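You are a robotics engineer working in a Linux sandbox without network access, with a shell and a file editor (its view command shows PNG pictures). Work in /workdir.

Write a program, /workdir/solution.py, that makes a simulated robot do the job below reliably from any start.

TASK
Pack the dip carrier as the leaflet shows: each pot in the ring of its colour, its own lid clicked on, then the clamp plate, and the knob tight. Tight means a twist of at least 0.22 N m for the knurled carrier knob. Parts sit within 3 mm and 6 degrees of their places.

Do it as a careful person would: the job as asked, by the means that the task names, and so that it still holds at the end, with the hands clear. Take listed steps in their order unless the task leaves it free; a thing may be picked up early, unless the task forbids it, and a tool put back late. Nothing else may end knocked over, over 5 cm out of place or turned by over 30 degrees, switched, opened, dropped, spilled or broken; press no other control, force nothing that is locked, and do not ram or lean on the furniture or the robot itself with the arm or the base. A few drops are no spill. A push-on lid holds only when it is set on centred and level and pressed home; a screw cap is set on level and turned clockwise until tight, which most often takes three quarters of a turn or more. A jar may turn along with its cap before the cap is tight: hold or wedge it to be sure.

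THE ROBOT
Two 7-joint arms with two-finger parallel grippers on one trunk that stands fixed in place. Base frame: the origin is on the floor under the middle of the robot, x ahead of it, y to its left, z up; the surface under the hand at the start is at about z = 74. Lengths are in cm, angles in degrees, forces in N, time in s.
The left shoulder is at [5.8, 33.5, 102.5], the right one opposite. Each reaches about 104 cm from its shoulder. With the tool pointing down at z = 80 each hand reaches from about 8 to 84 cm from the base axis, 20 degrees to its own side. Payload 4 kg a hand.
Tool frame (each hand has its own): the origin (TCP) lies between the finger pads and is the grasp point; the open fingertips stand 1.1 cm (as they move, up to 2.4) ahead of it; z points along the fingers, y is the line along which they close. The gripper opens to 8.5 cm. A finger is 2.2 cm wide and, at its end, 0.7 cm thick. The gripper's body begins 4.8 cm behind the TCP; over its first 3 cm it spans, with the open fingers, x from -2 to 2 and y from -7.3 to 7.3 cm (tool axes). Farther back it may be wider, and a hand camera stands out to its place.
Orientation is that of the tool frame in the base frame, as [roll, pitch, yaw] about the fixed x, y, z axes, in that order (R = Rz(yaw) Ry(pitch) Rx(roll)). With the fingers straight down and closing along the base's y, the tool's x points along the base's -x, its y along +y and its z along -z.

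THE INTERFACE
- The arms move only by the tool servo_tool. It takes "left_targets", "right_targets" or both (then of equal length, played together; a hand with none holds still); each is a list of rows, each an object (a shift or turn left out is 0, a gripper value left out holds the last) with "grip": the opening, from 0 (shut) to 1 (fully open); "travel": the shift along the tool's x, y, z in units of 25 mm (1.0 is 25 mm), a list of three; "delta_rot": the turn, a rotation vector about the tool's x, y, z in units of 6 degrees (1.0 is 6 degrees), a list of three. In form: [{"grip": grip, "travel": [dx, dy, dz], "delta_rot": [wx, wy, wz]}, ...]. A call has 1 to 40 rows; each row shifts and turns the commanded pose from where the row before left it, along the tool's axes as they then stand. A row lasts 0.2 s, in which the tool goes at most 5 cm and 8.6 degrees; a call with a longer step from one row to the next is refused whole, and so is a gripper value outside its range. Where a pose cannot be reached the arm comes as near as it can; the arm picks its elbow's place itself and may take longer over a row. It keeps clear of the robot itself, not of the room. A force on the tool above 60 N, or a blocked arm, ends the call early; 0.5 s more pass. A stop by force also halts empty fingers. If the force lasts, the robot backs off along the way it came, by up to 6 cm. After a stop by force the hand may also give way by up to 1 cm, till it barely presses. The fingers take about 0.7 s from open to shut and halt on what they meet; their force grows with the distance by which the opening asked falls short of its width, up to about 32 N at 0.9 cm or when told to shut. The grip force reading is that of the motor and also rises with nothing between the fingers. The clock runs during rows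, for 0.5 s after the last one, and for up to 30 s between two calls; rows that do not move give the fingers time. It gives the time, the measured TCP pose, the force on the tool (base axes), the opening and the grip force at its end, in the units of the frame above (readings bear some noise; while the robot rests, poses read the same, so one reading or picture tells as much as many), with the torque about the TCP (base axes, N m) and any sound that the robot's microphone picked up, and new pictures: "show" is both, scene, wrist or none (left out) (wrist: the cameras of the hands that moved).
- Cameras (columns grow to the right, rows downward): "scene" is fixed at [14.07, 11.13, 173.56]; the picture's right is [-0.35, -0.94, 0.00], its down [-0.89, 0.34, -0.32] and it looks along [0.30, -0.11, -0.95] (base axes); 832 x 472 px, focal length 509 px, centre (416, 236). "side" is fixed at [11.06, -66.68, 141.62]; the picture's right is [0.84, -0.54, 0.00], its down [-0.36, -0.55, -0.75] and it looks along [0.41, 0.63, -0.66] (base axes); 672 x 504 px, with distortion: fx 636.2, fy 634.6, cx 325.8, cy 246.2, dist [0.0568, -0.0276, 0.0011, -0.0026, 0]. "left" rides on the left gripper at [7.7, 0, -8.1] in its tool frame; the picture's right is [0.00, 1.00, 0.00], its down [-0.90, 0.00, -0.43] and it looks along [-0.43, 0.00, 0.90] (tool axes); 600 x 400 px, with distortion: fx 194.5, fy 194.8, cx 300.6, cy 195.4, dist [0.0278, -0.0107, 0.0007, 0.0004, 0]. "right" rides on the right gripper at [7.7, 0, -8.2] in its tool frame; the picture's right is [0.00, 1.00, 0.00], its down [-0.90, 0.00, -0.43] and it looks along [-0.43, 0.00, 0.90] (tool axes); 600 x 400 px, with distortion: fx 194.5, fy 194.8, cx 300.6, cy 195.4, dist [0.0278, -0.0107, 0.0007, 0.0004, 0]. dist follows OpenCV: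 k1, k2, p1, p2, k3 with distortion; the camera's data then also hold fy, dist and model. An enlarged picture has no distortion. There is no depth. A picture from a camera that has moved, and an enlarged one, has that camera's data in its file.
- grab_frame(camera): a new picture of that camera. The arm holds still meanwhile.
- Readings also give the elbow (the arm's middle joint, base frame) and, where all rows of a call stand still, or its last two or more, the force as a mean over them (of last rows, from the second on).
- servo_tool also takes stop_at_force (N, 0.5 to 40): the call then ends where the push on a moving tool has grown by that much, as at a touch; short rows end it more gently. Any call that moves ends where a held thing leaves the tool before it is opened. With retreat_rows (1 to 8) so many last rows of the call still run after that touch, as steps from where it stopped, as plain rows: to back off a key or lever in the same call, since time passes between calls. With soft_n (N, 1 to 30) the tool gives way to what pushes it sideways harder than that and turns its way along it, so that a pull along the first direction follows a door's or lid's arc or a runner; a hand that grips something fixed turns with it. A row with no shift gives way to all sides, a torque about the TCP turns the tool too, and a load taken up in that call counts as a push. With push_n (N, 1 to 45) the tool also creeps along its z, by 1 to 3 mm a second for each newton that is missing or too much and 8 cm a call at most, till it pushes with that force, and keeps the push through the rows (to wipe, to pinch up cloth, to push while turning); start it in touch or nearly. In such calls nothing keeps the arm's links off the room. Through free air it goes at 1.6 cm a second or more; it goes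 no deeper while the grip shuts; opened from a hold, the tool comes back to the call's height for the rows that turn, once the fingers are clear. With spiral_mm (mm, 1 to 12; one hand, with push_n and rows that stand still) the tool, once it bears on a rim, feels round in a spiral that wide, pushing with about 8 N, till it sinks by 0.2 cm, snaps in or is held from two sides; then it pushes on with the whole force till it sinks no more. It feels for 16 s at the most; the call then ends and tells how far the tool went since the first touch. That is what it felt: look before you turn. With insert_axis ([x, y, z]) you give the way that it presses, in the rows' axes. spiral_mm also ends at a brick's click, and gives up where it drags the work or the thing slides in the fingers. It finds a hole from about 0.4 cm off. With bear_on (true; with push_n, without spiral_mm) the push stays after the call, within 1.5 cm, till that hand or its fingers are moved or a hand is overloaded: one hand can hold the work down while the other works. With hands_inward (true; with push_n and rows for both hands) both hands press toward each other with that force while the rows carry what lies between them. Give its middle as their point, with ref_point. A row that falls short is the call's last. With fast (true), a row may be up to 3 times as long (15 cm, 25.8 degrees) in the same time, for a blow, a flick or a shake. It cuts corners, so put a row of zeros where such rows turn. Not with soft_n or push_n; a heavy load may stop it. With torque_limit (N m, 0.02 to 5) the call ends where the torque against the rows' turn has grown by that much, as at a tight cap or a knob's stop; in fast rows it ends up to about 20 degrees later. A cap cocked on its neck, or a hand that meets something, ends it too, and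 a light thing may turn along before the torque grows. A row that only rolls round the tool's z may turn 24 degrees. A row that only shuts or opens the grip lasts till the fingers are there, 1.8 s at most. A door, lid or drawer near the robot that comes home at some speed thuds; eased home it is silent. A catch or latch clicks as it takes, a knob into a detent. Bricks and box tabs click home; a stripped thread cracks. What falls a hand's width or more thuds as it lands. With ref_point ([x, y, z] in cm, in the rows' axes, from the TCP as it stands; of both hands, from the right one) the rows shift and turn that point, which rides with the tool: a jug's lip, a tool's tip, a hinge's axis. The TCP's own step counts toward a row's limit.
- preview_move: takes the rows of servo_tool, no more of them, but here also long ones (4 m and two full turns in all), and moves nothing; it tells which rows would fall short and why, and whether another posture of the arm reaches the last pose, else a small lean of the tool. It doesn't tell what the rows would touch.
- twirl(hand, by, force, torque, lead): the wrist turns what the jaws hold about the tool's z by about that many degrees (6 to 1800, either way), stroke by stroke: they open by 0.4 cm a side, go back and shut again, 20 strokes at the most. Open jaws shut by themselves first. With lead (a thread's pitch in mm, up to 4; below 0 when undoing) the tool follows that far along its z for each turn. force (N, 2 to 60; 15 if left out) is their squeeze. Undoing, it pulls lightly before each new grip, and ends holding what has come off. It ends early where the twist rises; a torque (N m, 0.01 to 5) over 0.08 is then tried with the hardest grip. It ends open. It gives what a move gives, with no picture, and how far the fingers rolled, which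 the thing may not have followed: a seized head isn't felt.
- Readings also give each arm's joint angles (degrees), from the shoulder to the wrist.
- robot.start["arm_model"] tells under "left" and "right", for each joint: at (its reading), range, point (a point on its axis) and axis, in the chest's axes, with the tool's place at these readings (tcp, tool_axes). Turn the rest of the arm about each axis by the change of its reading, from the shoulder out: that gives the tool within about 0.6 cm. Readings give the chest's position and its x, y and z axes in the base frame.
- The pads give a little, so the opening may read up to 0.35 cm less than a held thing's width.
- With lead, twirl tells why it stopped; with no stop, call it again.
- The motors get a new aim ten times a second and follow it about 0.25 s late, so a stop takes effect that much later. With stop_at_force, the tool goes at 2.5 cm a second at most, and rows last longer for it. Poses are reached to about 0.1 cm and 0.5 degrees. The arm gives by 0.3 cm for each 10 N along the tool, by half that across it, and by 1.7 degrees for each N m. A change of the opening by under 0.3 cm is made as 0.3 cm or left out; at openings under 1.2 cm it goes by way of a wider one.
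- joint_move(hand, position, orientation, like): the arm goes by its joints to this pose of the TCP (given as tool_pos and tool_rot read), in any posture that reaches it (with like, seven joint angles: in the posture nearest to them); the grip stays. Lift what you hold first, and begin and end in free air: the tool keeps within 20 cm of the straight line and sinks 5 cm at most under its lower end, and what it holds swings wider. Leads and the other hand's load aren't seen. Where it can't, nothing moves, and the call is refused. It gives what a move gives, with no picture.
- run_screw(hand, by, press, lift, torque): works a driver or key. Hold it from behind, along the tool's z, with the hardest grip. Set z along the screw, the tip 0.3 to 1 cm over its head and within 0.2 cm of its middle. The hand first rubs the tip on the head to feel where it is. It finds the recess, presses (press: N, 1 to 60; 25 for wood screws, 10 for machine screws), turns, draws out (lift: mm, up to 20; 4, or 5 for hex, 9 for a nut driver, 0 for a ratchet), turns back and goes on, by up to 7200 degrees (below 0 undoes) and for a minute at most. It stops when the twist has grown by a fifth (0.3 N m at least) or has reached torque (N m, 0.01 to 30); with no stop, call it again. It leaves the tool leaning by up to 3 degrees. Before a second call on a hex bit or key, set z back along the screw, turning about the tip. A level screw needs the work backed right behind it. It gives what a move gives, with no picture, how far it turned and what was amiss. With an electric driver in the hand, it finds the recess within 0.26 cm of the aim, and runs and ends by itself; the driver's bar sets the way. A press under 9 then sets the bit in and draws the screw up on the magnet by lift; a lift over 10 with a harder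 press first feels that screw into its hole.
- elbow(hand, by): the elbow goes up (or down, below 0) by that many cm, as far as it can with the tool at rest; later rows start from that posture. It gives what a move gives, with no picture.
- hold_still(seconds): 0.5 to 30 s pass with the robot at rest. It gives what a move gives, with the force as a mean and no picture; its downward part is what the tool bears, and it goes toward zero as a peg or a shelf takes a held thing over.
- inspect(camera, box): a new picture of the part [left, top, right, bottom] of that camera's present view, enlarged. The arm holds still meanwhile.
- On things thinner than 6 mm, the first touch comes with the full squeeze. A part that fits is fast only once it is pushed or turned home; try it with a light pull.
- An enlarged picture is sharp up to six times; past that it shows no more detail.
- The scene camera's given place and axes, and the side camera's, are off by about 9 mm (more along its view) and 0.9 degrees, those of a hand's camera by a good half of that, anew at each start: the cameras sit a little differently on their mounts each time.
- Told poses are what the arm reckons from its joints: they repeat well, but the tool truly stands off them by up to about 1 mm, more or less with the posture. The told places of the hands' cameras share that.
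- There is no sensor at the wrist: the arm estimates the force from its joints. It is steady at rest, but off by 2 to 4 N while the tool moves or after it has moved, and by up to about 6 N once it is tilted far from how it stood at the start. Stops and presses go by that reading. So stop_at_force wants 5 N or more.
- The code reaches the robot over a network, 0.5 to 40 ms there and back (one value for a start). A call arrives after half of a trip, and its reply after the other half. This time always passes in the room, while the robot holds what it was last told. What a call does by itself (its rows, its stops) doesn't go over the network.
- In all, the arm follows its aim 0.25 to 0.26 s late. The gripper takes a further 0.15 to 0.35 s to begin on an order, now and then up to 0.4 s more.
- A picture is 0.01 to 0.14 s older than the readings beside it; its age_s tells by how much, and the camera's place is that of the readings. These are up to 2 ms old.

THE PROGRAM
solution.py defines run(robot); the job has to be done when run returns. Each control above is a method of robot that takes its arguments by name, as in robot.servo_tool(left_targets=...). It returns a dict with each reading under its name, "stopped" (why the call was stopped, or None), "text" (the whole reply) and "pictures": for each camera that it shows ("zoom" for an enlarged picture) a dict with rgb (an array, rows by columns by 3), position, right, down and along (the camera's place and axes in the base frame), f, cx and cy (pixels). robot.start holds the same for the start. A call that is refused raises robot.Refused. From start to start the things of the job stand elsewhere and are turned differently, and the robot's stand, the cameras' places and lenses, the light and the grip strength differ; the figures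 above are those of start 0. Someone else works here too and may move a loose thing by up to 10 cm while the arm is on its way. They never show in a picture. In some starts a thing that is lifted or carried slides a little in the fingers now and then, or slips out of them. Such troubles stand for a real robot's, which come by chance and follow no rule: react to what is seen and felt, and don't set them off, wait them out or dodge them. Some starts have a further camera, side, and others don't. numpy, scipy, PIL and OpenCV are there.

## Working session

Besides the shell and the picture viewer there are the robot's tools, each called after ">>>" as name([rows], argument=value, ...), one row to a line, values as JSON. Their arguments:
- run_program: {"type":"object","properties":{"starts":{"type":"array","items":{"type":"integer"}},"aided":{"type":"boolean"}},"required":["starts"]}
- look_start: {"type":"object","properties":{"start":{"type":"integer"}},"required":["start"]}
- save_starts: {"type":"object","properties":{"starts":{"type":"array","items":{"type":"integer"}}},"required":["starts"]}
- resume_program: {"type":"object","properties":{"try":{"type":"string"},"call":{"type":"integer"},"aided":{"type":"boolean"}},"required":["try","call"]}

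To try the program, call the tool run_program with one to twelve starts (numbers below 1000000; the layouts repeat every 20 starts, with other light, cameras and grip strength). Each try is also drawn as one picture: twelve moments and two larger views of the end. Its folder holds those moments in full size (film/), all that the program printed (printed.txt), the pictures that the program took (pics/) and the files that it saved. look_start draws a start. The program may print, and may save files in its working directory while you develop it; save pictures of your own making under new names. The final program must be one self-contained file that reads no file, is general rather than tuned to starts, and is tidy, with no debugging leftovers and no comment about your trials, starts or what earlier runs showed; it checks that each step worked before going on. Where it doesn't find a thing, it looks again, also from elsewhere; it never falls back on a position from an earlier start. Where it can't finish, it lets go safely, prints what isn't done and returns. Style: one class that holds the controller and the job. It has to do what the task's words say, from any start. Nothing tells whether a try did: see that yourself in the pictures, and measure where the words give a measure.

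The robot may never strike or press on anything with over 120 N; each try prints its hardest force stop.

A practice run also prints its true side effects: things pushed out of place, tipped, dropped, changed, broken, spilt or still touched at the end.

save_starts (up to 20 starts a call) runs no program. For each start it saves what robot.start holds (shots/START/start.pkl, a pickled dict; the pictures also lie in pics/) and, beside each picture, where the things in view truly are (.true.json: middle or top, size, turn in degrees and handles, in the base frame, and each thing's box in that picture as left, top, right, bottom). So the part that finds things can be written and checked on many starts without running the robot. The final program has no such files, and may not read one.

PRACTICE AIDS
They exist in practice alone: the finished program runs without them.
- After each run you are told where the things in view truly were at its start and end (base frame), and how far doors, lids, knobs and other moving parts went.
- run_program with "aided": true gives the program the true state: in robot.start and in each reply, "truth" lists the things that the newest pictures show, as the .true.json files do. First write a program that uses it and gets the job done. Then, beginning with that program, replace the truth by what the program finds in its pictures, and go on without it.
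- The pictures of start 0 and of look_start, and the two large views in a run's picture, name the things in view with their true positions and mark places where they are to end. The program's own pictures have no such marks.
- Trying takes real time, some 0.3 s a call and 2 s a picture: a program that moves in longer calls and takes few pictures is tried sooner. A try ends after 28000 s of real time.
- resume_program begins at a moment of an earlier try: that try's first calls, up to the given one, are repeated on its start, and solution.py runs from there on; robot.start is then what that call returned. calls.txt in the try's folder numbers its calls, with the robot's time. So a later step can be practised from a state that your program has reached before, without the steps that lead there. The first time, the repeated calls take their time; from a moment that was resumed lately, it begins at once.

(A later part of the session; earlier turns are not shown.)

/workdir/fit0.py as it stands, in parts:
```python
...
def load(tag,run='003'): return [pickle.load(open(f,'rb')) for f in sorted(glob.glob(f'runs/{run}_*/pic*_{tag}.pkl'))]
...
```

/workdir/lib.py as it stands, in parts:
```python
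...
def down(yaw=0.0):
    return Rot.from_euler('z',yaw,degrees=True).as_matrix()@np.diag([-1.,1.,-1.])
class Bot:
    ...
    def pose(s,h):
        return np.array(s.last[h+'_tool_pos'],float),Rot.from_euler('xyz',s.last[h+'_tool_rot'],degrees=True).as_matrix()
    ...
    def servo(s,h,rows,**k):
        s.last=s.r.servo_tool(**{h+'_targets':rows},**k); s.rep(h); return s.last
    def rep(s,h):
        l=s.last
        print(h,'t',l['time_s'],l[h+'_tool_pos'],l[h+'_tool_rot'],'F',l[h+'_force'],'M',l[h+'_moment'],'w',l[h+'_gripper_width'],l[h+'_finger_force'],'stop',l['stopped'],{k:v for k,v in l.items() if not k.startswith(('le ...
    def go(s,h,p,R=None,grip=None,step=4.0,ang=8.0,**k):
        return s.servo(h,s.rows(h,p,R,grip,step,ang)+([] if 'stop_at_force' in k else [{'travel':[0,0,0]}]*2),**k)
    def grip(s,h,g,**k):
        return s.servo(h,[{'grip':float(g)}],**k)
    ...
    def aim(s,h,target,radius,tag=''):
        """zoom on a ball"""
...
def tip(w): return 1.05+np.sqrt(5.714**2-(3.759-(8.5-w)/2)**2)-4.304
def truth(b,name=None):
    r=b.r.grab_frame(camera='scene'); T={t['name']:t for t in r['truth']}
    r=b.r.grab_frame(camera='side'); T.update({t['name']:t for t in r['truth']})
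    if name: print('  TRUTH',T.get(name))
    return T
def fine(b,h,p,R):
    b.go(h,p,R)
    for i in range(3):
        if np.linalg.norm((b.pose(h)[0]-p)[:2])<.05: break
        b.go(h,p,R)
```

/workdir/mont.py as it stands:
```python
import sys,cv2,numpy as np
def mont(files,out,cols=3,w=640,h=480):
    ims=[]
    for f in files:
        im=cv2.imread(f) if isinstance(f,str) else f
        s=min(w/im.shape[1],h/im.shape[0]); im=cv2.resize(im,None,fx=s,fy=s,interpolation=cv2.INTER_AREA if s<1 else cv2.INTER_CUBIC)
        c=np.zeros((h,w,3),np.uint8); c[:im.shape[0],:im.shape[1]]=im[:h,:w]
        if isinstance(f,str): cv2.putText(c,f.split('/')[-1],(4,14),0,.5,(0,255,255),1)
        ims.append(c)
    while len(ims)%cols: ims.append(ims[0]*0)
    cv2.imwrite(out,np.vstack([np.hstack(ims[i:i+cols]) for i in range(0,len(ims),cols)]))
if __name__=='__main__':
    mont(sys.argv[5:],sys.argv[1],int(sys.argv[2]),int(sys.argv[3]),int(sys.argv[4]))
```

```bash
cd /workdir; R=runs/004_start0; grep -E "^==|stopped|heard|TRUTH|nominal|^<class" $R/printed.txt | sed -E 's/stop stopped.*/STOP/; s/M \[[^]]*\]//; s/.size.*yaw/yaw/' | cut -c1-150; grep -B1 "w [45].* 3[0-9]\.[0-9] " $R/printed.txt | head -12 | cut -c1-140; python3 - <<'EOF'
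import pickle,glob,cv2,sys
from mont import mont
fs=sorted(glob.glob('runs/004_start0/pic0*.pkl'))
ims=[pickle.load(open(f,'rb'))['rgb'][...,::-1].copy() for f in fs]
mont(ims,'v/a.png',6,330,220)
EOF
```

```text
<class 'list'> [{'name': 'slate dip carrier', 'centre': [43.4, 0.9, 78.5], yaw': 67.0, 'tilt': 0, 'foot_top_z': [74.8, 78.8]}, {'name': 'yellow dip po
right t 10.9 [48.12, -44.02, 75.06] [180.0, 0.0, 180.0] F [1.1, -1.0, 0.1]  w 8.53 0.5 STOP
right t 16.0 [47.98, -43.91, 75.99] [-180.0, -0.2, 180.0] F [0.5, 0.2, 1.4]  w 5.53 0.1 STOP
right t 20.7 [47.97, -43.93, 76.39] [-179.8, 0.3, 180.0] F [1.0, -1.1, 2.1]  w 2.6 0.1 STOP
right t 25.4 [48.0, -44.02, 76.37] [180.0, -0.2, -180.0] F [0.0, -1.3, 1.6]  w 0.0 24.0 STOP
== blue dip pot
right t 46.4 [39.36, 6.38, 80.2] [-179.9, -0.3, 159.7] F [-0.8, -1.9, 0.7]  w 4.67 32.0 STOP
  nominal z 79.74913936522094
  TRUTH {'name': 'blue dip pot', 'centre': [39.4, 6.4, 77.6], yaw': -155.0, 'tilt': 0, 'foot_top_z': [75.6, 79.6]}
== red dip pot
right t 68.7 [43.53, -5.89, 80.03] [180.0, 0.1, 140.0] F [-1.4, -0.4, 1.2]  w 4.67 31.3 STOP
  nominal z 79.74913936522094
  TRUTH {'name': 'red dip pot', 'centre': [43.5, -5.9, 77.6], yaw': 23.0, 'tilt': 0, 'foot_top_z': [75.6, 79.6]}
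== white dip pot
left t 93.2 [36.96, -1.25, 79.85] [179.9, 0.2, -179.9] F [-0.1, -0.5, 0.5]  w 4.67 31.3 STOP
  nominal z 79.74913936522094
  TRUTH {'name': 'white dip pot', 'centre': [37.0, -1.2, 77.6], yaw': 92.0, 'tilt': 0, 'foot_top_z': [75.6, 79.6]}
== green dip pot
left t 116.8 [47.32, 6.44, 80.43] [179.9, 0.1, -179.9] F [1.0, -0.1, 2.3]  w 4.67 31.6 STOP
  nominal z 79.74913936522094
  TRUTH {'name': 'green dip pot', 'centre': [47.3, 6.5, 77.6], yaw': 62.0, 'tilt': 0, 'foot_top_z': [75.6, 79.6]}
== yellow dip pot
left t 137.5 [49.92, -1.1, 79.87] [-180.0, -0.1, 179.8] F [0.7, 0.0, 1.6]  w 4.67 31.0 STOP
  nominal z 79.74913936522094
  TRUTH {'name': 'yellow dip pot', 'centre': [50.0, -1.0, 77.6], yaw': 92.0, 'tilt': 0, 'foot_top_z': [75.6, 79.6]}
== blue dip lid
left t 158.5 [39.37, 6.4, 81.16] [-179.9, 0.1, 159.8] F [-0.8, 0.0, 0.5]  w 5.47 31.9 STOP
  nominal z 80.89449645136585
left t 162.8 [39.58, 6.27, 79.71] [-180.0, 0.2, 159.6] F [-1.0, -1.3, 0.0]  w 6.72 0.0 stop None {'heard': 'snap'}
  TRUTH {'name': 'blue dip lid', 'centre': [39.4, 6.4, 79.5], yaw': 75.0, 'tilt': 0, 'foot_top_z': [78.9, 80.0]}
== red dip lid
left t 185.8 [43.5, -5.91, 81.08] [179.9, 0.0, 140.1] F [1.5, -0.5, 0.4]  w 5.47 32.2 STOP
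  nominal z 80.89449645136585
  TRUTH {'name': 'red dip lid', 'centre': [43.6, -6.0, 79.5], yaw': 55.0, 'tilt': 0, 'foot_top_z': [78.9, 80.0]}
== white dip lid
right t 211.7 [37.02, -1.25, 81.39] [-179.9, 0.0, 179.9] F [0.4, -1.5, 1.5]  w 5.47 31.3 STOP
  nominal z 80.89449645136585
right t 214.3 [37.13, -1.21, 80.58] [-180.0, 0.4, 179.9] F [-2.7, -5.3, 24.2]  w 5.47 31.8 stop None {'heard': 'snap'}
heard: snap
  TRUTH {'name': 'white dip lid', 'centre': [37.0, -1.2, 79.4], yaw': 33.0, 'tilt': 0, 'foot_top_z': [78.8, 79.9]}
== green dip lid
left t 240.9 [47.31, 6.42, 81.07] [-179.8, 0.1, 179.7] F [0.1, -0.9, 1.7]  w 5.47 32.1 STOP
  nominal z 80.89449645136585
  TRUTH {'name': 'green dip lid', 'centre': [47.4, 6.4, 79.5], yaw': 94.0, 'tilt': 0, 'foot_top_z': [78.9, 80.0]}
== yellow dip lid
right t 267.4 [49.94, -1.05, 81.14] [179.7, -0.2, 180.0] F [-0.3, -1.0, 1.7]  w 5.47 31.8 STOP
  nominal z 80.89449645136585
right t 270.0 [50.03, -1.04, 80.17] [179.9, 0.4, 179.9] F [-3.2, -6.1, 24.2]  w 5.45 30.4 stop None {'heard': 'snap'}
heard: snap
  TRUTH {'name': 'yellow dip lid', 'centre': [49.9, -1.1, 79.4], yaw': -12.0, 'tilt': 0, 'foot_top_z': [78.8, 79.9]}
right t 34.9 [44.58, -33.45, 79.04] [179.8, 0.1, 179.7] F [0.3, -1.1, 0.0] M [0.1, 0.16, 0.0] w 6.12 0.0 stop None {}
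right t 36.6 [44.59, -33.45, 79.05] [179.8, 0.1, 179.7] F [0.2, -1.1, 0.2] M [0.11, 0.11, 0.0] w 4.67 31.7 stop None {}
right t 38.1 [44.59, -33.28, 90.01] [-179.8, -0.3, -179.8] F [-0.4, -0.3, -1.3] M [0.06, 0.05, 0.13] w 4.67 31.4 stop None {}
right t 41.1 [39.44, 6.38, 89.96] [180.0, 0.2, 160.3] F [-1.1, -0.8, -1.7] M [0.03, 0.08, 0.05] w 4.67 31.7 stop None {}
right t 42.6 [39.39, 6.34, 81.73] [180.0, 0.2, 159.8] F [-0.2, -0.8, -0.6] M [0.14, 0.02, 0.08] w 4.67 31.8 stop None {}
right t 46.4 [39.36, 6.38, 80.2] [-179.9, -0.3, 159.7] F [-0.8, -1.9, 0.7] M [0.1, -0.03, 0.02] w 4.67 32.0 stop stopped in row 16 (right ha
--
right t 57.0 [33.2, -17.26, 79.01] [180.0, 0.2, -179.7] F [1.2, -1.5, 1.6] M [0.09, 0.25, -0.09] w 6.2 0.0 stop None {}
right t 58.6 [33.21, -17.26, 79.03] [180.0, 0.2, -179.7] F [1.0, -1.4, 1.6] M [0.08, 0.27, -0.1] w 4.67 32.0 stop None {}
right t 60.1 [33.23, -17.31, 89.98] [179.9, -0.1, 179.8] F [-0.9, -2.3, -0.4] M [0.36, -0.05, 0.06] w 4.67 32.2 stop None {}
right t 62.1 [43.5, -5.83, 89.96] [179.9, 0.1, 140.0] F [-0.2, -1.4, -0.2] M [0.23, 0.12, 0.03] w 4.67 30.8 stop None {}
right t 63.7 [43.46, -5.95, 81.79] [180.0, 0.1, 140.0] F [0.7, -0.8, 0.5] M [0.11, 0.26, 0.13] w 4.67 31.2 stop None {}
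```

View /workdir/v/a.png

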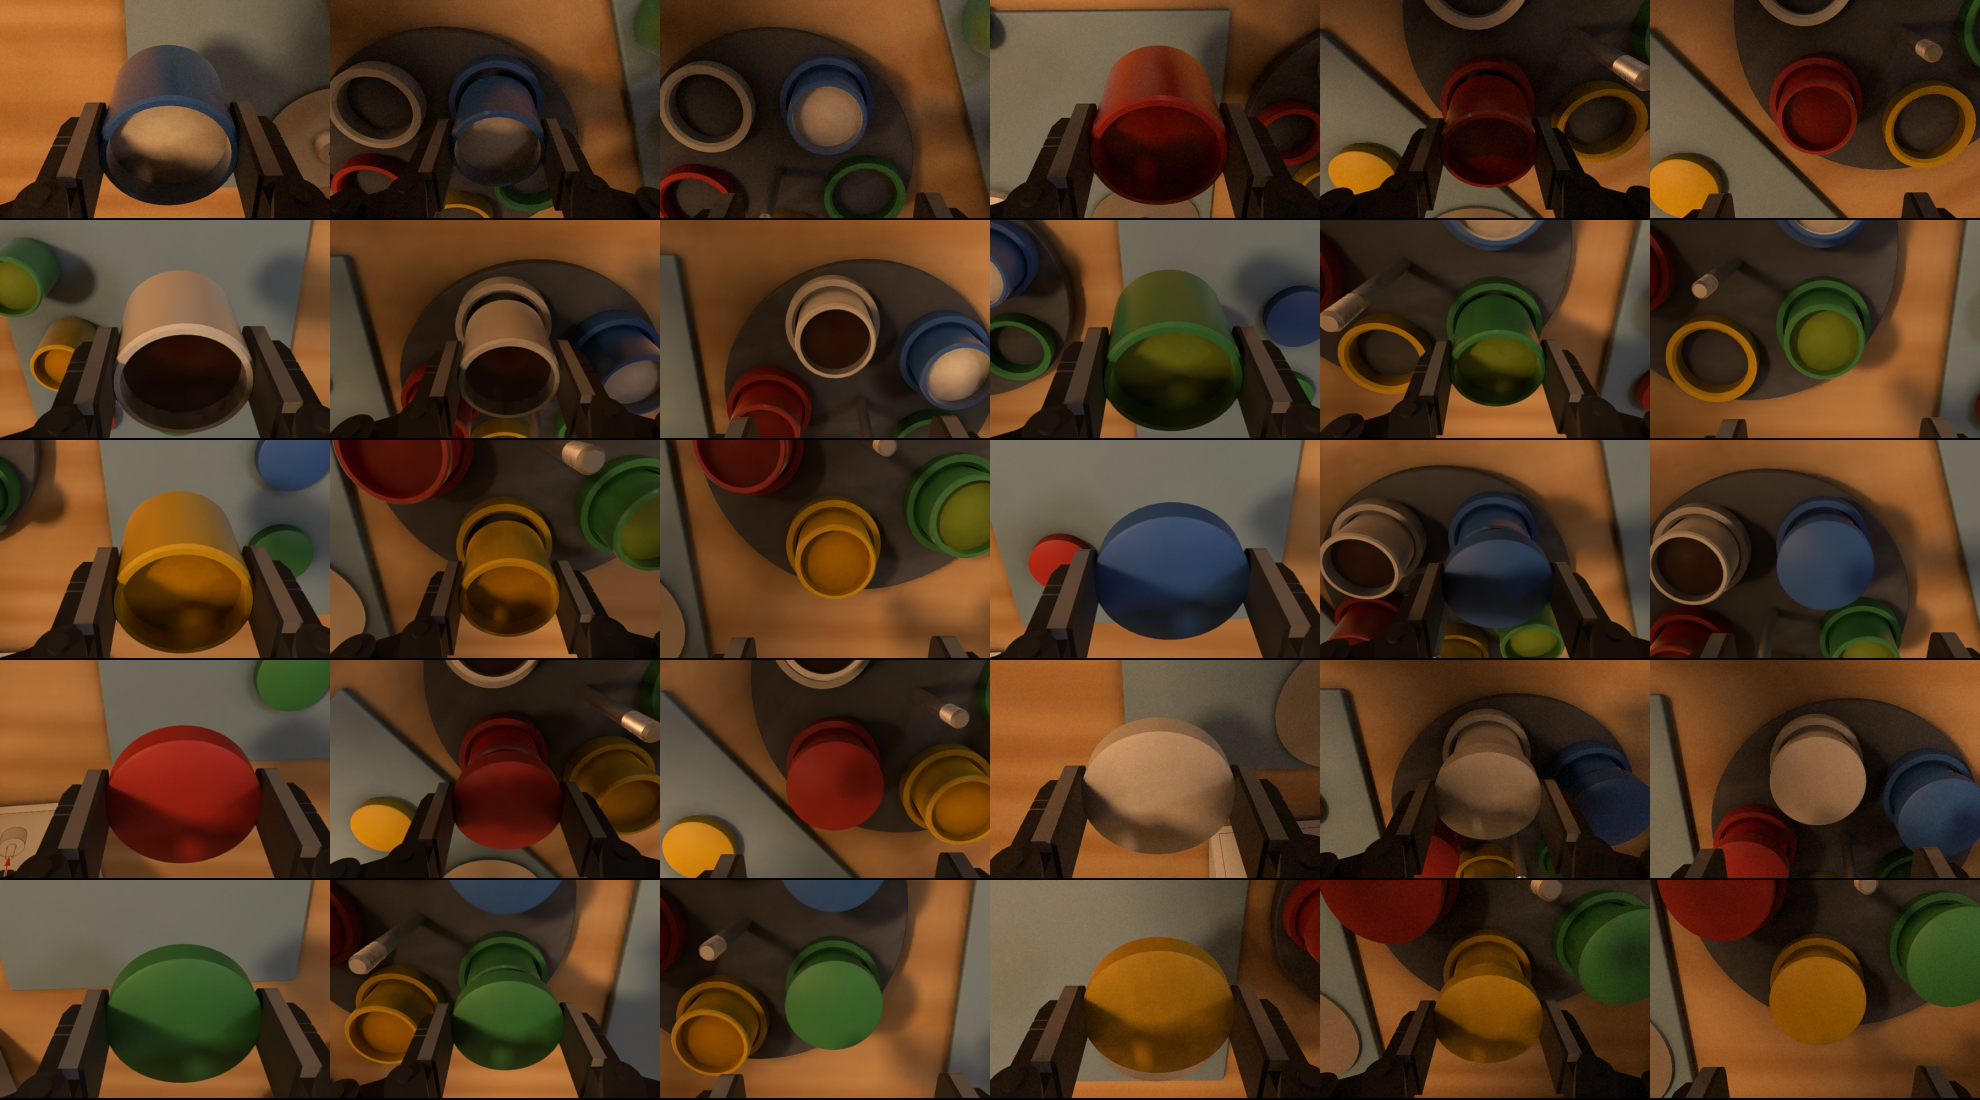

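```bash
cd /workdir; R=runs/004_start0; grep -A1 -E "nominal" $R/printed.txt | tail -15 | cut -c1-330;  grep -E "^left t (15[89]|16[0-5]|18[5-9]|19[0-2]|24[0-7])" $R/printed.txt | cut -c1-200; tail -8 $R/calls.txt
```

```text
--
  nominal z 80.89449645136585
left t 161.0 [39.59, 6.25, 79.7] [-180.0, 0.2, 159.6] F [-1.6, 1.7, 17.8] M [0.38, 0.01, 0.12] w 5.45 30.0 stop None {}
--
  nominal z 80.89449645136585
left t 188.3 [43.7, -6.07, 79.57] [179.9, 0.6, 140.1] F [0.0, 1.4, 18.5] M [0.18, 0.35, 0.13] w 5.45 30.8 stop None {}
--
  nominal z 80.89449645136585
right t 214.3 [37.13, -1.21, 80.58] [-180.0, 0.4, 179.9] F [-2.7, -5.3, 24.2] M [-0.04, 0.09, 0.05] w 5.47 31.8 stop None {'heard': 'snap'}
--
  nominal z 80.89449645136585
left t 243.5 [47.56, 6.36, 79.71] [-179.7, 0.6, 179.7] F [-1.0, -0.1, 18.5] M [0.39, 0.27, 0.15] w 5.45 30.3 stop None {}
--
  nominal z 80.89449645136585
right t 270.0 [50.03, -1.04, 80.17] [179.9, 0.4, 179.9] F [-3.2, -6.1, 24.2] M [0.19, 0.05, 0.03] w 5.45 30.4 stop None {'heard': 'snap'}
left t 158.5 [39.37, 6.4, 81.16] [-179.9, 0.1, 159.8] F [-0.8, 0.0, 0.5] M [0.26, 0.13, 0.13] w 5.47 31.9 stop stopped in row 15 (left hand): the force on the tool changed by as much as was asked; the
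left t 161.0 [39.59, 6.25, 79.7] [-180.0, 0.2, 159.6] F [-1.6, 1.7, 17.8] M [0.38, 0.01, 0.12] w 5.45 30.0 stop None {}
left t 162.8 [39.58, 6.27, 79.71] [-180.0, 0.2, 159.6] F [-1.0, -1.3, 0.0] M [0.5, 0.06, 0.15] w 6.72 0.0 stop None {'heard': 'snap'}
left t 164.4 [39.4, 6.32, 89.14] [179.9, -0.3, 160.1] F [1.1, -0.4, -0.4] M [0.31, 0.38, -0.13] w 6.72 0.1 stop None {}
left t 185.8 [43.5, -5.91, 81.08] [179.9, 0.0, 140.1] F [1.5, -0.5, 0.4] M [0.32, 0.46, 0.04] w 5.47 32.2 stop stopped in row 18 (left hand): the force on the tool changed by as much as was asked; the
left t 188.3 [43.7, -6.07, 79.57] [179.9, 0.6, 140.1] F [0.0, 1.4, 18.5] M [0.18, 0.35, 0.13] w 5.45 30.8 stop None {}
left t 189.9 [43.68, -6.05, 79.58] [179.9, 0.6, 140.1] F [0.5, 0.0, 0.2] M [0.13, 0.32, 0.14] w 6.72 0.1 stop None {}
left t 191.4 [43.54, -5.93, 89.04] [-179.9, 0.1, 140.1] F [-0.5, 0.6, -0.7] M [0.07, 0.14, -0.03] w 6.72 0.0 stop None {}
left t 240.9 [47.31, 6.42, 81.07] [-179.8, 0.1, 179.7] F [0.1, -0.9, 1.7] M [0.32, 0.28, 0.11] w 5.47 32.1 stop stopped in row 17 (left hand): the force on the tool changed by as much as was asked; th
left t 243.5 [47.56, 6.36, 79.71] [-179.7, 0.6, 179.7] F [-1.0, -0.1, 18.5] M [0.39, 0.27, 0.15] w 5.45 30.3 stop None {}
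left t 245.5 [47.55, 6.39, 79.72] [-179.7, 0.6, 179.7] F [1.1, -2.2, 0.4] M [0.42, 0.36, 0.13] w 6.75 0.1 stop None {}
left t 247.0 [47.41, 6.37, 89.04] [-179.9, 0.1, 179.8] F [-0.4, -1.9, -0.7] M [0.43, 0.21, -0.1] w 6.75 0.0 stop None {}
192 267.4 s servo_tool
193 270.0 s servo_tool
194 272.0 s servo_tool
195 273.5 s servo_tool
196 273.6 s inspect
197 276.5 s servo_tool
198 276.5 s grab_frame
199 276.6 s grab_frame
```

```bash
cd /workdir; cat > t4.py <<'EOF'
def run(robot):
    b=Bot(robot); b.last=robot.hold_still(seconds=.5)
    T=truth(b)
    C=np.array([43.45,.92]); park=dict(left=[42,36,97],right=[42,-36,97]); h='right'; R=down(0)
    for c in ('blue','red','green','white'):
        q=T[f'{c} dip lid']['centre'][:2]; print('==',c)
        b.go(h,[*q,90],R,grip=0); b.go(h,[*q,83.2],R)
        b.go(h,[*q,81.5],R,step=.15,stop_at_force=7)
        for f in (12,18,24,32):
            b.servo(h,[{'travel':[0,0,0]}]*5,push_n=f)
        b.go(h,[*q,90],R)
    print('== plate')
    c=T['clamp plate']['centre']
    b.go(h,[c[0],c[1],88],R,grip=.55); z=75.3+tip(2.6); b.go(h,[c[0],c[1],z+2],R); fine(b,h,np.array([c[0],c[1],z]),R); b.grip(h,0)
    b.go(h,[c[0],c[1],88],R); b.aim(h,b.pose(h)[0]+[0,0,-2.5],7,'held')
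    z=z+82.9-74.8
    b.go(h,[*C,88],R); fine(b,h,np.array([*C,z+.8]),R); b.aim(h,[*C,82],9,'over')
    b.go(h,[*C,z-3.4],R,step=.15,stop_at_force=7); print('post top at',z)
    b.servo(h,[{'travel':[0,0,0]}]*3,push_n=10,spiral_mm=3); print(b.last['text'][-400:])
    b.grip(h,.5); b.go(h,[*C,90],R); b.aim(h,[*C,80],9,'done')
    print('== knob')
    c=T['knurled carrier knob']['centre']
    b.go(h,[c[0],c[1],88],R,grip=.6); truth(b,'clamp plate'); z=75.6+tip(3.4); b.go(h,[c[0],c[1],z+2],R); fine(b,h,np.array([c[0],c[1],z]),R); b.grip(h,0)
    b.go(h,[c[0],c[1],88],R); b.aim(h,b.pose(h)[0]+[0,0,-2],4,'held')
    r=robot.inspect(camera='side',box=[200,150,500,450])
    z=z+82.9-74.8
    b.go(h,[*C,88],R); fine(b,h,np.array([*C,z+.8]),R); b.aim(h,[*C,82],7,'over')
    b.go(h,[*C,z-3.4],R,step=.15,stop_at_force=7); print('post top at',z)
    b.last=robot.twirl(hand=h,by=1080,force=25,torque=.3,lead=1.25); b.rep(h); print(b.last['text'][-500:])
    p,R=b.pose(h); b.go(h,p+[0,0,7],R); b.aim(h,[*C,82],7,'done'); b.go(h,park[h],down(0)); truth(b,'knurled carrier knob')
EOF
cat lib.py t4.py > solution.py
```

```text
(no output)
```

>>> resume_program(try="004_start0", call=199, aided=true)

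```text
start 0: the program ran to its end; ended at 461 s after 73 calls; force stops 0; side effects: none; picture: runs/005_start0/film.png
truly, at the start (base frame, cm): slate dip carrier middle [43.4, 0.9, 78.5], turned 1.0 degrees; red dip pot middle [33.2, -17.3, 76.8], turned 67.0 degrees; yellow dip pot middle [45.4, 21.1, 76.8], turned 92.0 degrees; green dip pot middle [38.3, 18.6, 76.8], turned 64.0 degrees; blue dip pot middle [44.6, -33.4, 76.8], turned -136.0 degrees; white dip pot middle [36.1, 29.8, 76.8], turned 92.0 degrees; clamp plate middle [56.6, -18.5, 75.6], turned 90.0 degrees; red dip lid middle [54.4, 21.5, 75.3], turned 92.0 degrees; yellow dip lid middle [42.5, -18.6, 75.3], turned -17.0 degrees; green dip lid middle [54.1, 30.5, 75.3], turned 92.0 degrees; blue dip lid middle [45.1, 30.1, 75.3], turned 92.0 degrees; white dip lid middle [54.0, -33.8, 75.3], turned 31.0 degrees; knurled carrier knob middle [33.6, -31.5, 76.0], turned 54.0 degrees; dip pot board middle [47.2, 28.2, 74.4], turned -88.0 degrees; dip lid board middle [47.8, -24.0, 74.4], turned -90.0 degrees; dip carrier leaflet middle [77.8, -6.9, 87.3], turned -85.0 degrees
truly, at the end (base frame, cm): slate dip carrier middle [43.4, 0.9, 78.5], turned 1.0 degrees; red dip pot middle [43.6, -5.8, 77.6], turned 24.0 degrees; yellow dip pot middle [50.0, -1.1, 77.6], turned 92.0 degrees; green dip pot middle [47.4, 6.5, 77.6], turned 63.0 degrees; blue dip pot middle [39.4, 6.4, 77.6], turned -155.0 degrees; white dip pot middle [37.1, -1.2, 77.6], turned 93.0 degrees; clamp plate middle [56.6, -18.7, 75.6], turned 90.0 degrees; red dip lid middle [43.6, -5.8, 79.4], turned 55.0 degrees; yellow dip lid middle [50.0, -1.1, 79.4], turned -13.0 degrees; green dip lid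 middle [47.4, 6.5, 79.4], turned 94.0 degrees; blue dip lid middle [39.5, 6.4, 79.5], turned 75.0 degrees; white dip lid middle [37.1, -1.2, 79.4], turned 33.0 degrees; knurled carrier knob middle [43.4, 0.9, 83.2], turned 95.0 degrees; dip pot board middle [47.2, 28.2, 74.4], turned -88.0 degrees; dip lid board middle [47.8, -24.0, 74.4], turned -90.0 degrees; tea towel middle [76.7, 51.9, 76.2], its own corners [[78.0, 65.5, 74.1], [70.9, 51.3, 74.1], [84.4, 40.5, 74.1], [78.9, 48.9, 79.4]], 19% lying open
74.2 [33.69, -31.44, 77.97] [180.0, 0.1, 179.9] F [-1.2, -1.8, 1.1] M [0.13, -0.11, 0.15] w 5.12 0.0 stop None {}
right t 375.3 [33.55, -31.52, 77.98] [180.0, 0.1, 179.9] F [-0.7, -2.1, 1.1] M [0.26, 0.0, 0.03] w 5.12 0.1 stop None {}
right t 376.5 [33.54, -31.51, 77.86] [-180.0, 0.1, -179.6] F [-0.5, -1.8, 0.8] M [0.21, -0.05, 0.01] w 5.12 0.2 stop None {}
right t 377.6 [33.66, -31.54, 77.97] [179.8, -0.4, 179.9] F [0.5, -1.7, 0.0] M [0.24, 0.21, 0.02] w 5.12 0.0 stop None {}
right t 379.4 [33.67, -31.48, 77.96] [-179.9, -0.5, 180.0] F [0.1, -1.5, 0.4] M [0.11, 0.13, 0.02] w 3.35 31.1 stop None {}
right t 381.0 [33.59, -31.52, 88.02] [179.8, 0.0, 179.9] F [1.7, -0.1, -0.2] M [0.01, 0.42, 0.06] w 3.35 31.9 stop None {}
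right t 383.8 [43.37, 0.93, 87.88] [-179.9, 0.3, 179.9] F [0.1, -0.4, 0.0] M [-0.01, 0.19, -0.08] w 3.33 32.0 stop None {}
right t 385.0 [43.43, 0.91, 86.91] [179.9, -0.1, -179.6] F [-0.6, -0.9, 0.0] M [0.12, 0.05, 0.0] w 3.33 31.4 stop None {}
right t 388.5 [43.46, 0.9, 85.18] [180.0, -0.2, 179.9] F [0.4, -0.4, 1.2] M [-0.07, 0.13, 0.14] w 3.33 31.6 stop stopped in row 15 (right hand): the force on the tool changed by as much as was asked; the commanded pose now lies on the row's line, as far along as the tool got {'stopped in row 15 (right hand)': "the force on the tool changed by as much as was asked; the commanded pose now lies on the row's line, as far along as the tool got"}
post top at 86.03063203801288
right t 456.9 [43.41, 0.95, 84.96] [-179.8, 0.5, -130.5] F [0.1, -0.5, -0.5] M [0.05, 0.22, 0.04] w 5.0 0.0 stop None {'fingers rolled': 1030.0, 'strokes': 6}
.6]
left_elbow: [15.11, 44.19, 142.0]
right_tool_pos: [43.41, 0.95, 84.96]
right_tool_rot: [-179.8, 0.5, -130.5]
right_force: [0.1, -0.5, -0.5]
right_mean force: [0.06, -0.57, -0.48]
right_moment: [0.05, 0.22, 0.04]
right_gripper_width: 5.0
right_finger_force: 0.0
right_joint angles: [64.4, 41.5, 36.7, 92.2, -28.6, 55.5, -148.9]
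right_elbow: [18.8, -7.92, 133.72]
chest position: [-0.0, -0.0, 102.45]
chest axes: [[1.0, 0.0, 0.0], [0.0, 1.0, 0.0], [0.0, 0.0, 1.0]]
fingers rolled: 1030.0
strokes: 6
right t 458.3 [43.42, 0.94, 91.93] [-179.8, 0.5, -130.5] F [-0.3, -0.7, 0.4] M [0.07, 0.08, 0.14] w 5.0 0.0 stop None {}
right t 461.3 [42.0, -35.97, 97.07] [-179.9, -0.2, -179.8] F [0.0, -0.7, 0.7] M [0.15, 0.18, -0.04] w 5.0 0.1 stop None {}
  TRUTH {'name': 'knurled carrier knob', 'centre': [43.4, 0.9, 83.2], 'size': [3.4, 3.4, 2.5], 'yaw': 95.0, 'tilt': 0, 'foot_top_z': [82.0, 84.5]}
```

```bash
cd /workdir; R=runs/005_start0; sed -E 's/stop stopped.*/STOP/; s/M \[[^]]*\]//; s/.size.*yaw/yaw/; s/stop None//' $R/printed.txt | grep -vE "^(left_|right_|chest)" | grep -vE " (90\.[01]|89\.9|83\.[12])[0-9]?\]" | head -62| cut -c1-150; python3 - <<'EOF'
import pickle,glob,cv2,sys
from mont import mont
fs=sorted(glob.glob('runs/005_start0/pic0*.pkl'))
ims=[pickle.load(open(f,'rb'))['rgb'][...,::-1].copy() for f in fs]
mont(ims,'v/a.png',3,600,400)
EOF
```

```text
== blue
right t 284.8 [39.42, 6.42, 82.4] [180.0, -0.1, -179.9] F [0.4, 0.7, 1.4]  w 0.0 22.4 STOP
right t 286.3 [39.42, 6.43, 82.37] [179.8, 0.1, -179.9] F [-1.6, -2.3, 11.9]  w 0.0 22.3  {}
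right t 287.8 [39.41, 6.44, 82.36] [179.7, 0.2, -179.9] F [-2.1, -2.8, 18.6]  w 0.0 22.4  {}
right t 289.4 [39.41, 6.45, 82.35] [179.7, 0.3, -179.9] F [-3.0, -4.2, 24.0]  w 0.0 22.3  {}
right t 290.9 [39.42, 6.46, 82.34] [179.7, 0.3, -179.9] F [-4.3, -6.4, 31.5]  w 0.0 22.0  {}
right t 292.3 [39.47, 6.33, 88.27] [-179.8, -0.1, 179.5] F [1.4, -2.0, -0.7]  w 0.0 25.8  {}
== red
right t 297.9 [43.66, -5.84, 82.4] [-179.9, 0.0, -179.9] F [-0.1, -1.6, 1.1]  w 0.0 21.2 STOP
right t 299.4 [43.71, -5.82, 82.35] [179.7, -0.1, -179.8] F [-1.1, -2.8, 11.9]  w 0.0 22.1  {}
right t 300.9 [43.72, -5.75, 82.33] [179.7, 0.1, -179.9] F [-1.2, -4.0, 17.6]  w 0.0 22.1  {}
right t 302.5 [43.7, -5.76, 82.23] [179.8, 0.0, -179.8] F [-4.2, -4.5, 24.0]  w 0.0 21.9  {'heard': 'snap'}
right t 304.0 [43.71, -5.74, 82.21] [179.8, 0.1, -179.9] F [-5.8, -6.0, 32.2]  w 0.0 22.4  {}
right t 305.4 [43.52, -5.98, 88.43] [179.8, -0.2, -179.9] F [0.1, -1.2, -0.6]  w 0.0 25.3  {}
== green
right t 311.2 [47.41, 6.44, 82.41] [-179.8, -0.1, -179.9] F [0.0, -2.3, 2.1]  w 0.0 21.6 STOP
right t 312.8 [47.43, 6.48, 82.36] [-179.9, 0.0, -179.9] F [-2.2, -4.7, 12.4]  w 0.0 22.2  {}
right t 314.3 [47.43, 6.51, 82.33] [-180.0, 0.1, -179.9] F [-3.0, -5.5, 18.7]  w 0.0 22.1  {}
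right t 315.9 [47.41, 6.49, 82.22] [-180.0, 0.1, -179.9] F [-4.6, -6.5, 23.4]  w 0.0 21.9  {'heard': 'snap'}
right t 317.4 [47.41, 6.52, 82.2] [-180.0, 0.2, -179.9] F [-6.6, -8.8, 31.5]  w 0.0 21.9  {}
right t 318.7 [47.46, 6.34, 88.1] [-179.8, -0.1, -179.9] F [0.5, -1.2, 0.8]  w 0.0 26.0  {}
== white
right t 324.5 [36.98, -1.2, 82.27] [179.8, 0.3, -180.0] F [-0.5, -1.3, 2.5]  w 0.0 22.5 STOP
right t 326.0 [36.99, -1.16, 82.24] [-179.8, 0.2, 180.0] F [-1.6, -3.5, 12.0]  w 0.0 21.3  {}
right t 327.6 [37.0, -1.15, 82.23] [-179.7, 0.3, 180.0] F [-2.7, -5.2, 18.5]  w 0.0 22.1  {}
right t 329.1 [37.01, -1.15, 82.22] [180.0, 0.1, -179.9] F [-4.0, -6.5, 24.9]  w 0.0 22.5  {}
right t 330.6 [37.0, -1.14, 82.22] [179.9, 0.2, -179.9] F [-4.4, -6.5, 31.0]  w 0.0 22.8  {}
right t 332.0 [37.03, -1.19, 88.64] [-179.9, -0.3, 179.6] F [0.3, -2.3, 0.2]  w 0.0 25.8  {}
== plate
right t 334.3 [56.62, -18.5, 87.97] [-179.8, 0.0, -179.9] F [0.7, -1.0, 0.2]  w 4.72 0.1  {}
right t 335.9 [56.66, -18.4, 79.71] [179.8, 0.0, -179.9] F [0.7, -0.7, 1.0]  w 4.72 0.1  {}
right t 337.0 [56.57, -18.55, 77.66] [179.8, 0.1, -179.9] F [0.5, -0.9, 0.3]  w 4.72 0.1  {}
right t 338.1 [56.59, -18.46, 77.75] [-179.8, -0.1, -179.9] F [0.1, -0.2, 0.3]  w 4.72 0.0  {}
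right t 339.8 [56.59, -18.46, 77.76] [-179.8, -0.2, -179.9] F [0.2, 0.1, 0.3]  w 2.6 31.9  {}
right t 340.8 [56.65, -18.58, 88.12] [-179.8, 0.3, 179.6] F [0.8, -0.4, 0.1]  w 0.0 23.8 STOP
right t 343.0 [43.48, 0.92, 87.98] [-179.8, -0.1, 180.0] F [0.8, -1.1, -0.1]  w 0.0 24.3  {}
right t 344.2 [43.4, 0.93, 86.63] [179.6, 0.1, 180.0] F [0.4, 0.3, -0.4]  w 0.0 24.9  {}
right t 345.3 [43.48, 0.92, 86.56] [-179.9, -0.1, -180.0] F [0.3, -0.3, -0.3]  w 0.0 24.4  {}
right t 348.4 [43.51, 0.94, 85.29] [-179.9, -0.1, -180.0] F [0.2, -1.7, 0.6]  w 0.0 24.7 STOP
post top at 85.80244013492587
right t 365.5 [43.52, 1.34, 85.29] [-179.9, -0.1, -180.0] F [-2.3, -2.4, 8.7]  w 0.0 25.1  {'the right tool went since the first touch': [0.03, 0.41, 
 -0.05]
right joints allow a turn about the tool's z of: [360.0, -80.0]
the right tool went since the first touch: [0.03, 0.41, 0.0]
right t 367.3 [43.56, 1.36, 85.22] [-179.9, -0.1, -180.0] F [1.1, -0.4, -0.4]  w 4.25 0.1  {}
right t 368.6 [43.5, 0.9, 89.66] [180.0, 0.1, 179.9] F [-0.3, -0.4, -0.5]  w 4.25 0.1  {}
== knob
right t 371.4 [33.66, -31.52, 88.02] [180.0, 0.1, 179.9] F [2.1, -1.1, 0.8]  w 5.12 0.1  {}
  TRUTH {'name': 'clamp plate', 'centre': [56.6, -18.7, 75.6], yaw': 90.0, 'tilt': 0, 'foot_top_z': [74.8, 76.5]}
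right t 373.1 [33.56, -31.52, 79.89] [180.0, 0.0, -180.0] F [0.5, -1.2, 1.1]  w 5.12 0.0  {}
right t 374.2 [33.69, -31.44, 77.97] [180.0, 0.1, 179.9] F [-1.2, -1.8, 1.1]  w 5.12 0.0  {}
right t 375.3 [33.55, -31.52, 77.98] [180.0, 0.1, 179.9] F [-0.7, -2.1, 1.1]  w 5.12 0.1  {}
right t 376.5 [33.54, -31.51, 77.86] [-180.0, 0.1, -179.6] F [-0.5, -1.8, 0.8]  w 5.12 0.2  {}
right t 377.6 [33.66, -31.54, 77.97] [179.8, -0.4, 179.9] F [0.5, -1.7, 0.0]  w 5.12 0.0  {}
right t 379.4 [33.67, -31.48, 77.96] [-179.9, -0.5, 180.0] F [0.1, -1.5, 0.4]  w 3.35 31.1  {}
right t 381.0 [33.59, -31.52, 88.02] [179.8, 0.0, 179.9] F [1.7, -0.1, -0.2]  w 3.35 31.9  {}
right t 383.8 [43.37, 0.93, 87.88] [-179.9, 0.3, 179.9] F [0.1, -0.4, 0.0]  w 3.33 32.0  {}
right t 385.0 [43.43, 0.91, 86.91] [179.9, -0.1, -179.6] F [-0.6, -0.9, 0.0]  w 3.33 31.4  {}
right t 388.5 [43.46, 0.9, 85.18] [180.0, -0.2, 179.9] F [0.4, -0.4, 1.2]  w 3.33 31.6 STOP
post top at 86.03063203801288
right t 456.9 [43.41, 0.95, 84.96] [-179.8, 0.5, -130.5] F [0.1, -0.5, -0.5]  w 5.0 0.0  {'fingers rolled': 1030.0, 'strokes': 6}
.6]
```

View /workdir/v/a.png

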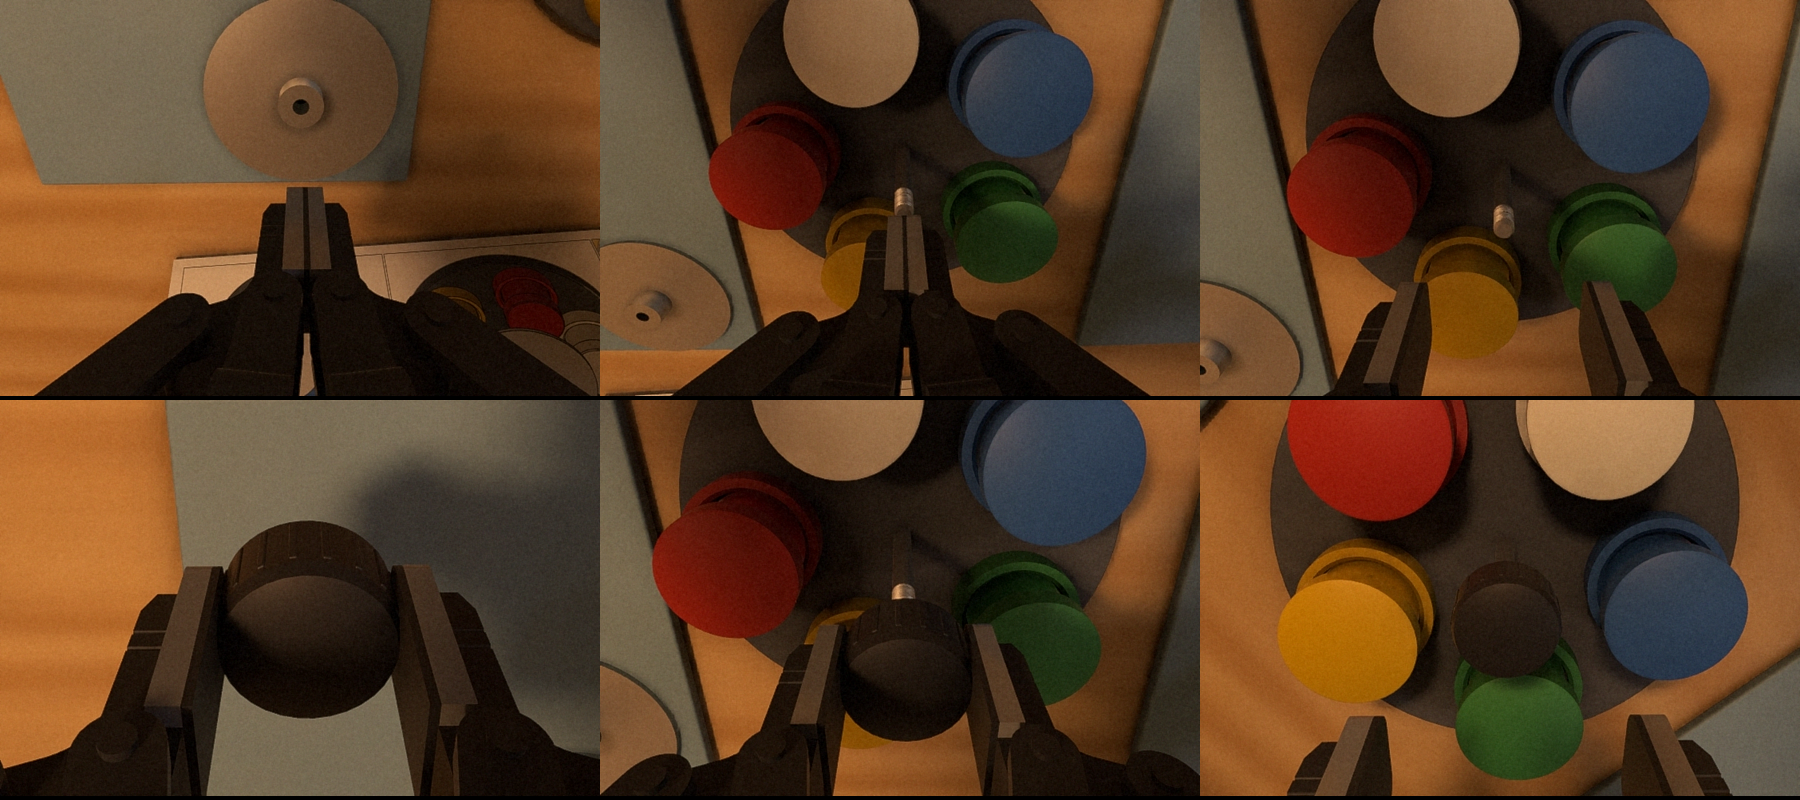

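```bash
cd /workdir; R=runs/005_start0; grep "t 340.8" $R/printed.txt; grep -n -E " 33[0-4]\.[0-9] s" $R/calls.txt; cat > t5.py <<'EOF'
def run(robot):
    b=Bot(robot); b.last=robot.hold_still(seconds=.5)
    C=np.array([43.45,.92]); park=dict(left=[42,36,97],right=[42,-36,97]); h='right'; R=down(0)
    print('== plate')
    for i in range(4):
        b.go(h,park[h],R); T=truth(b,'clamp plate')
        c=T['clamp plate']['centre']
        b.go(h,[c[0],c[1],88],R,grip=.55); z=75.3+tip(2.6); b.go(h,[c[0],c[1],z+2],R); fine(b,h,np.array([c[0],c[1],z]),R); b.grip(h,0)
        b.aim(h,b.pose(h)[0]+[0,0,-2.5],7,'gripped')
        b.go(h,[c[0],c[1],88],R,step=1.5); b.aim(h,b.pose(h)[0]+[0,0,-2.5],7,'held')
        if b.last[h+'_gripper_width']>2: break
    z=z+82.9-74.8
    b.go(h,[*C,88],R); fine(b,h,np.array([*C,z+.8]),R); b.aim(h,[*C,82],9,'over')
    b.go(h,[*C,z-3.4],R,step=.15,stop_at_force=7); print('post top at',z)
    b.servo(h,[{'travel':[0,0,0]}]*3,push_n=10,spiral_mm=3); print(b.last['text'][-200:])
    b.grip(h,.5); b.go(h,[*C,90],R); b.aim(h,[*C,80],9,'done')
    print('== knob')
    c=T['knurled carrier knob']['centre']
    b.go(h,[c[0],c[1],88],R,grip=.6); truth(b,'clamp plate'); z=75.6+tip(3.4); b.go(h,[c[0],c[1],z+2],R); fine(b,h,np.array([c[0],c[1],z]),R); b.grip(h,0)
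    b.go(h,[c[0],c[1],88],R); b.aim(h,b.pose(h)[0]+[0,0,-2],4,'held')
    z=z+82.9-74.8
    b.go(h,[*C,88],R); fine(b,h,np.array([*C,z+.8]),R); b.aim(h,[*C,82],7,'over')
    b.go(h,[*C,z-3.4],R,step=.15,stop_at_force=7); print('post top at',z)
    for i in range(6):
        b.last=robot.twirl(hand=h,by=360,force=25,torque=.3,lead=1.25); b.rep(h); print(b.last['text'][-130:]); truth(b,'knurled carrier knob')
    p,R=b.pose(h); b.go(h,p+[0,0,7],R); b.aim(h,[*C,82],7,'done'); b.go(h,park[h],down(0)); truth(b,'knurled carrier knob')
EOF
cat lib.py t5.py > solution.py
```

```text
right t 340.8 [56.65, -18.58, 88.12] [-179.8, 0.3, 179.6] F [0.8, -0.4, 0.1] M [-0.04, 0.29, -0.03] w 0.0 23.8 stop stopped in row 4 (right hand): the held thing left the tool; the commanded pose is now the measured one {'stopped in row 4 (right hand)': 'the held thing left the tool; the commanded pose is now the measured one'}
233:233 330.6 s servo_tool
234:234 332.0 s servo_tool
235:235 334.3 s servo_tool
```

>>> resume_program(try="005_start0", call=234, aided=true)

```text
start 0: the program ran to its end; ended at 571 s after 58 calls; force stops 0; side effects: dip knob is still touched; picture: runs/006_start0/film.png
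truly, at the start (base frame, cm): slate dip carrier middle [43.4, 0.9, 78.5], turned 1.0 degrees; red dip pot middle [33.2, -17.3, 76.8], turned 67.0 degrees; yellow dip pot middle [45.4, 21.1, 76.8], turned 92.0 degrees; green dip pot middle [38.3, 18.6, 76.8], turned 64.0 degrees; blue dip pot middle [44.6, -33.4, 76.8], turned -136.0 degrees; white dip pot middle [36.1, 29.8, 76.8], turned 92.0 degrees; clamp plate middle [56.6, -18.5, 75.6], turned 90.0 degrees; red dip lid middle [54.4, 21.5, 75.3], turned 92.0 degrees; yellow dip lid middle [42.5, -18.6, 75.3], turned -17.0 degrees; green dip lid middle [54.1, 30.5, 75.3], turned 92.0 degrees; blue dip lid middle [45.1, 30.1, 75.3], turned 92.0 degrees; white dip lid middle [54.0, -33.8, 75.3], turned 31.0 degrees; knurled carrier knob middle [33.6, -31.5, 76.0], turned 54.0 degrees; dip pot board middle [47.2, 28.2, 74.4], turned -88.0 degrees; dip lid board middle [47.8, -24.0, 74.4], turned -90.0 degrees; dip carrier leaflet middle [77.8, -6.9, 87.3], turned -85.0 degrees
truly, at the end (base frame, cm): slate dip carrier middle [42.1, -36.0, 89.9], turned -161.0 degrees; red dip pot middle [39.9, -29.6, 89.0], turned -138.0 degrees; yellow dip pot middle [35.3, -36.1, 89.0], turned -70.0 degrees; green dip pot middle [40.0, -42.6, 89.1], turned -100.0 degrees; blue dip pot middle [47.6, -40.0, 89.1], turned 43.0 degrees; white dip pot middle [47.5, -32.1, 89.0], turned -69.0 degrees; clamp plate middle [42.1, -35.9, 92.2], turned -66.0 degrees; red dip lid middle [39.8, -29.6, 90.7], turned -108.0 degrees; yellow dip lid middle [35.3, -36.1, 90.7], turned -175.0 degrees; green dip lid middle [40.0, -42.6, 90.8], turned -69.0 degrees; blue dip lid middle [47.6, -40.0, 91.0], turned -87.0 degrees; white dip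 lid middle [47.5, -32.0, 90.8], turned -129.0 degrees; knurled carrier knob middle [42.1, -36.0, 94.3], turned 45.0 degrees; dip pot board middle [47.2, 28.2, 74.4], turned -88.0 degrees; dip lid board middle [47.8, -24.0, 74.4], turned -90.0 degrees; tea towel middle [76.7, 51.9, 76.2], its own corners [[78.0, 65.5, 74.1], [70.9, 51.3, 74.1], [84.4, 40.5, 74.1], [78.9, 48.9, 79.4]], 19% lying open
 rolled': 360.0, 'strokes': 4}
t position: [-0.01, 0.01, 102.47]
chest axes: [[1.0, 0.0, 0.0], [0.0, 1.0, 0.0], [0.0, 0.0, 1.0]]
fingers rolled: 360.0
strokes: 4
  TRUTH {'name': 'knurled carrier knob', 'centre': [43.4, 0.9, 83.3], 'size': [3.4, 3.4, 2.5], 'yaw': 53.0, 'tilt': 0, 'foot_top_z': [82.1, 84.6]}
right t 474.6 [43.41, 0.94, 85.18] [179.4, 0.2, -0.1] F [-0.3, -1.4, 0.5] M [0.13, 0.1, 0.2] w 5.08 0.0 stop None {'fingers rolled': 360.0, 'strokes': 4}
t position: [-0.01, 0.01, 102.47]
chest axes: [[1.0, 0.0, 0.0], [0.0, 1.0, 0.0], [0.0, 0.0, 1.0]]
fingers rolled: 360.0
strokes: 4
  TRUTH {'name': 'knurled carrier knob', 'centre': [43.4, 0.9, 83.2], 'size': [3.4, 3.4, 2.5], 'yaw': 52.0, 'tilt': 0, 'foot_top_z': [82.0, 84.5]}
right t 509.4 [43.4, 0.97, 85.16] [178.4, 0.1, -0.3] F [0.3, -1.3, 0.2] M [0.15, 0.26, 0.12] w 5.05 0.1 stop None {'fingers rolled': 360.0, 'strokes': 4}
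t position: [-0.01, 0.01, 102.47]
chest axes: [[1.0, 0.0, 0.0], [0.0, 1.0, 0.0], [0.0, 0.0, 1.0]]
fingers rolled: 360.0
strokes: 4
  TRUTH {'name': 'knurled carrier knob', 'centre': [43.4, 0.9, 83.1], 'size': [3.4, 3.4, 2.5], 'yaw': 50.0, 'tilt': 0, 'foot_top_z': [81.8, 84.3]}
right t 543.5 [43.47, 1.07, 85.05] [177.6, 0.0, -0.5] F [0.2, -1.8, 0.5] M [0.34, 0.19, 0.04] w 5.05 0.1 stop None {'fingers rolled': 360.0, 'strokes': 4}
t position: [-0.01, 0.01, 102.47]
chest axes: [[1.0, 0.0, 0.0], [0.0, 1.0, 0.0], [0.0, 0.0, 1.0]]
fingers rolled: 360.0
strokes: 4
  TRUTH {'name': 'knurled carrier knob', 'centre': [43.4, 0.9, 83.0], 'size': [3.4, 3.4, 2.5], 'yaw': 46.0, 'tilt': 0, 'foot_top_z': [81.7, 84.2]}
right t 562.3 [43.41, 0.99, 85.02] [177.4, -0.9, -19.1] F [1.3, -0.8, 0.8] M [-0.06, 0.25, -0.08] w 3.35 31.2 stop it has come off its thread and is still held {'heard': 'pop', 'fingers rolled': 199.0, 'strokes': 3}
0.0, 1.0, 0.0], [0.0, 0.0, 1.0]]
heard: pop
fingers rolled: 199.0
strokes: 3
stopped: it has come off its thread and is still held
  TRUTH {'name': 'knurled carrier knob', 'centre': [43.4, 0.9, 82.9], 'size': [3.4, 3.4, 2.5], 'yaw': -154.0, 'tilt': 0, 'foot_top_z': [81.6, 84.1]}
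right t 564.5 [43.39, 0.99, 92.02] [177.2, -0.7, -19.0] F [0.4, -0.8, -19.5] M [0.22, 0.18, 0.05] w 3.33 31.7 stop None {}
right t 570.5 [42.03, -35.97, 96.89] [179.8, 0.1, -179.9] F [1.8, -1.2, -19.7] M [0.24, 0.35, -0.06] w 3.27 32.1 stop None {}
  TRUTH {'name': 'knurled carrier knob', 'centre': [42.1, -36.0, 94.3], 'size': [3.4, 3.4, 2.5], 'yaw': 45.0, 'tilt': 1, 'foot_top_z': [93.1, 95.6]}
```

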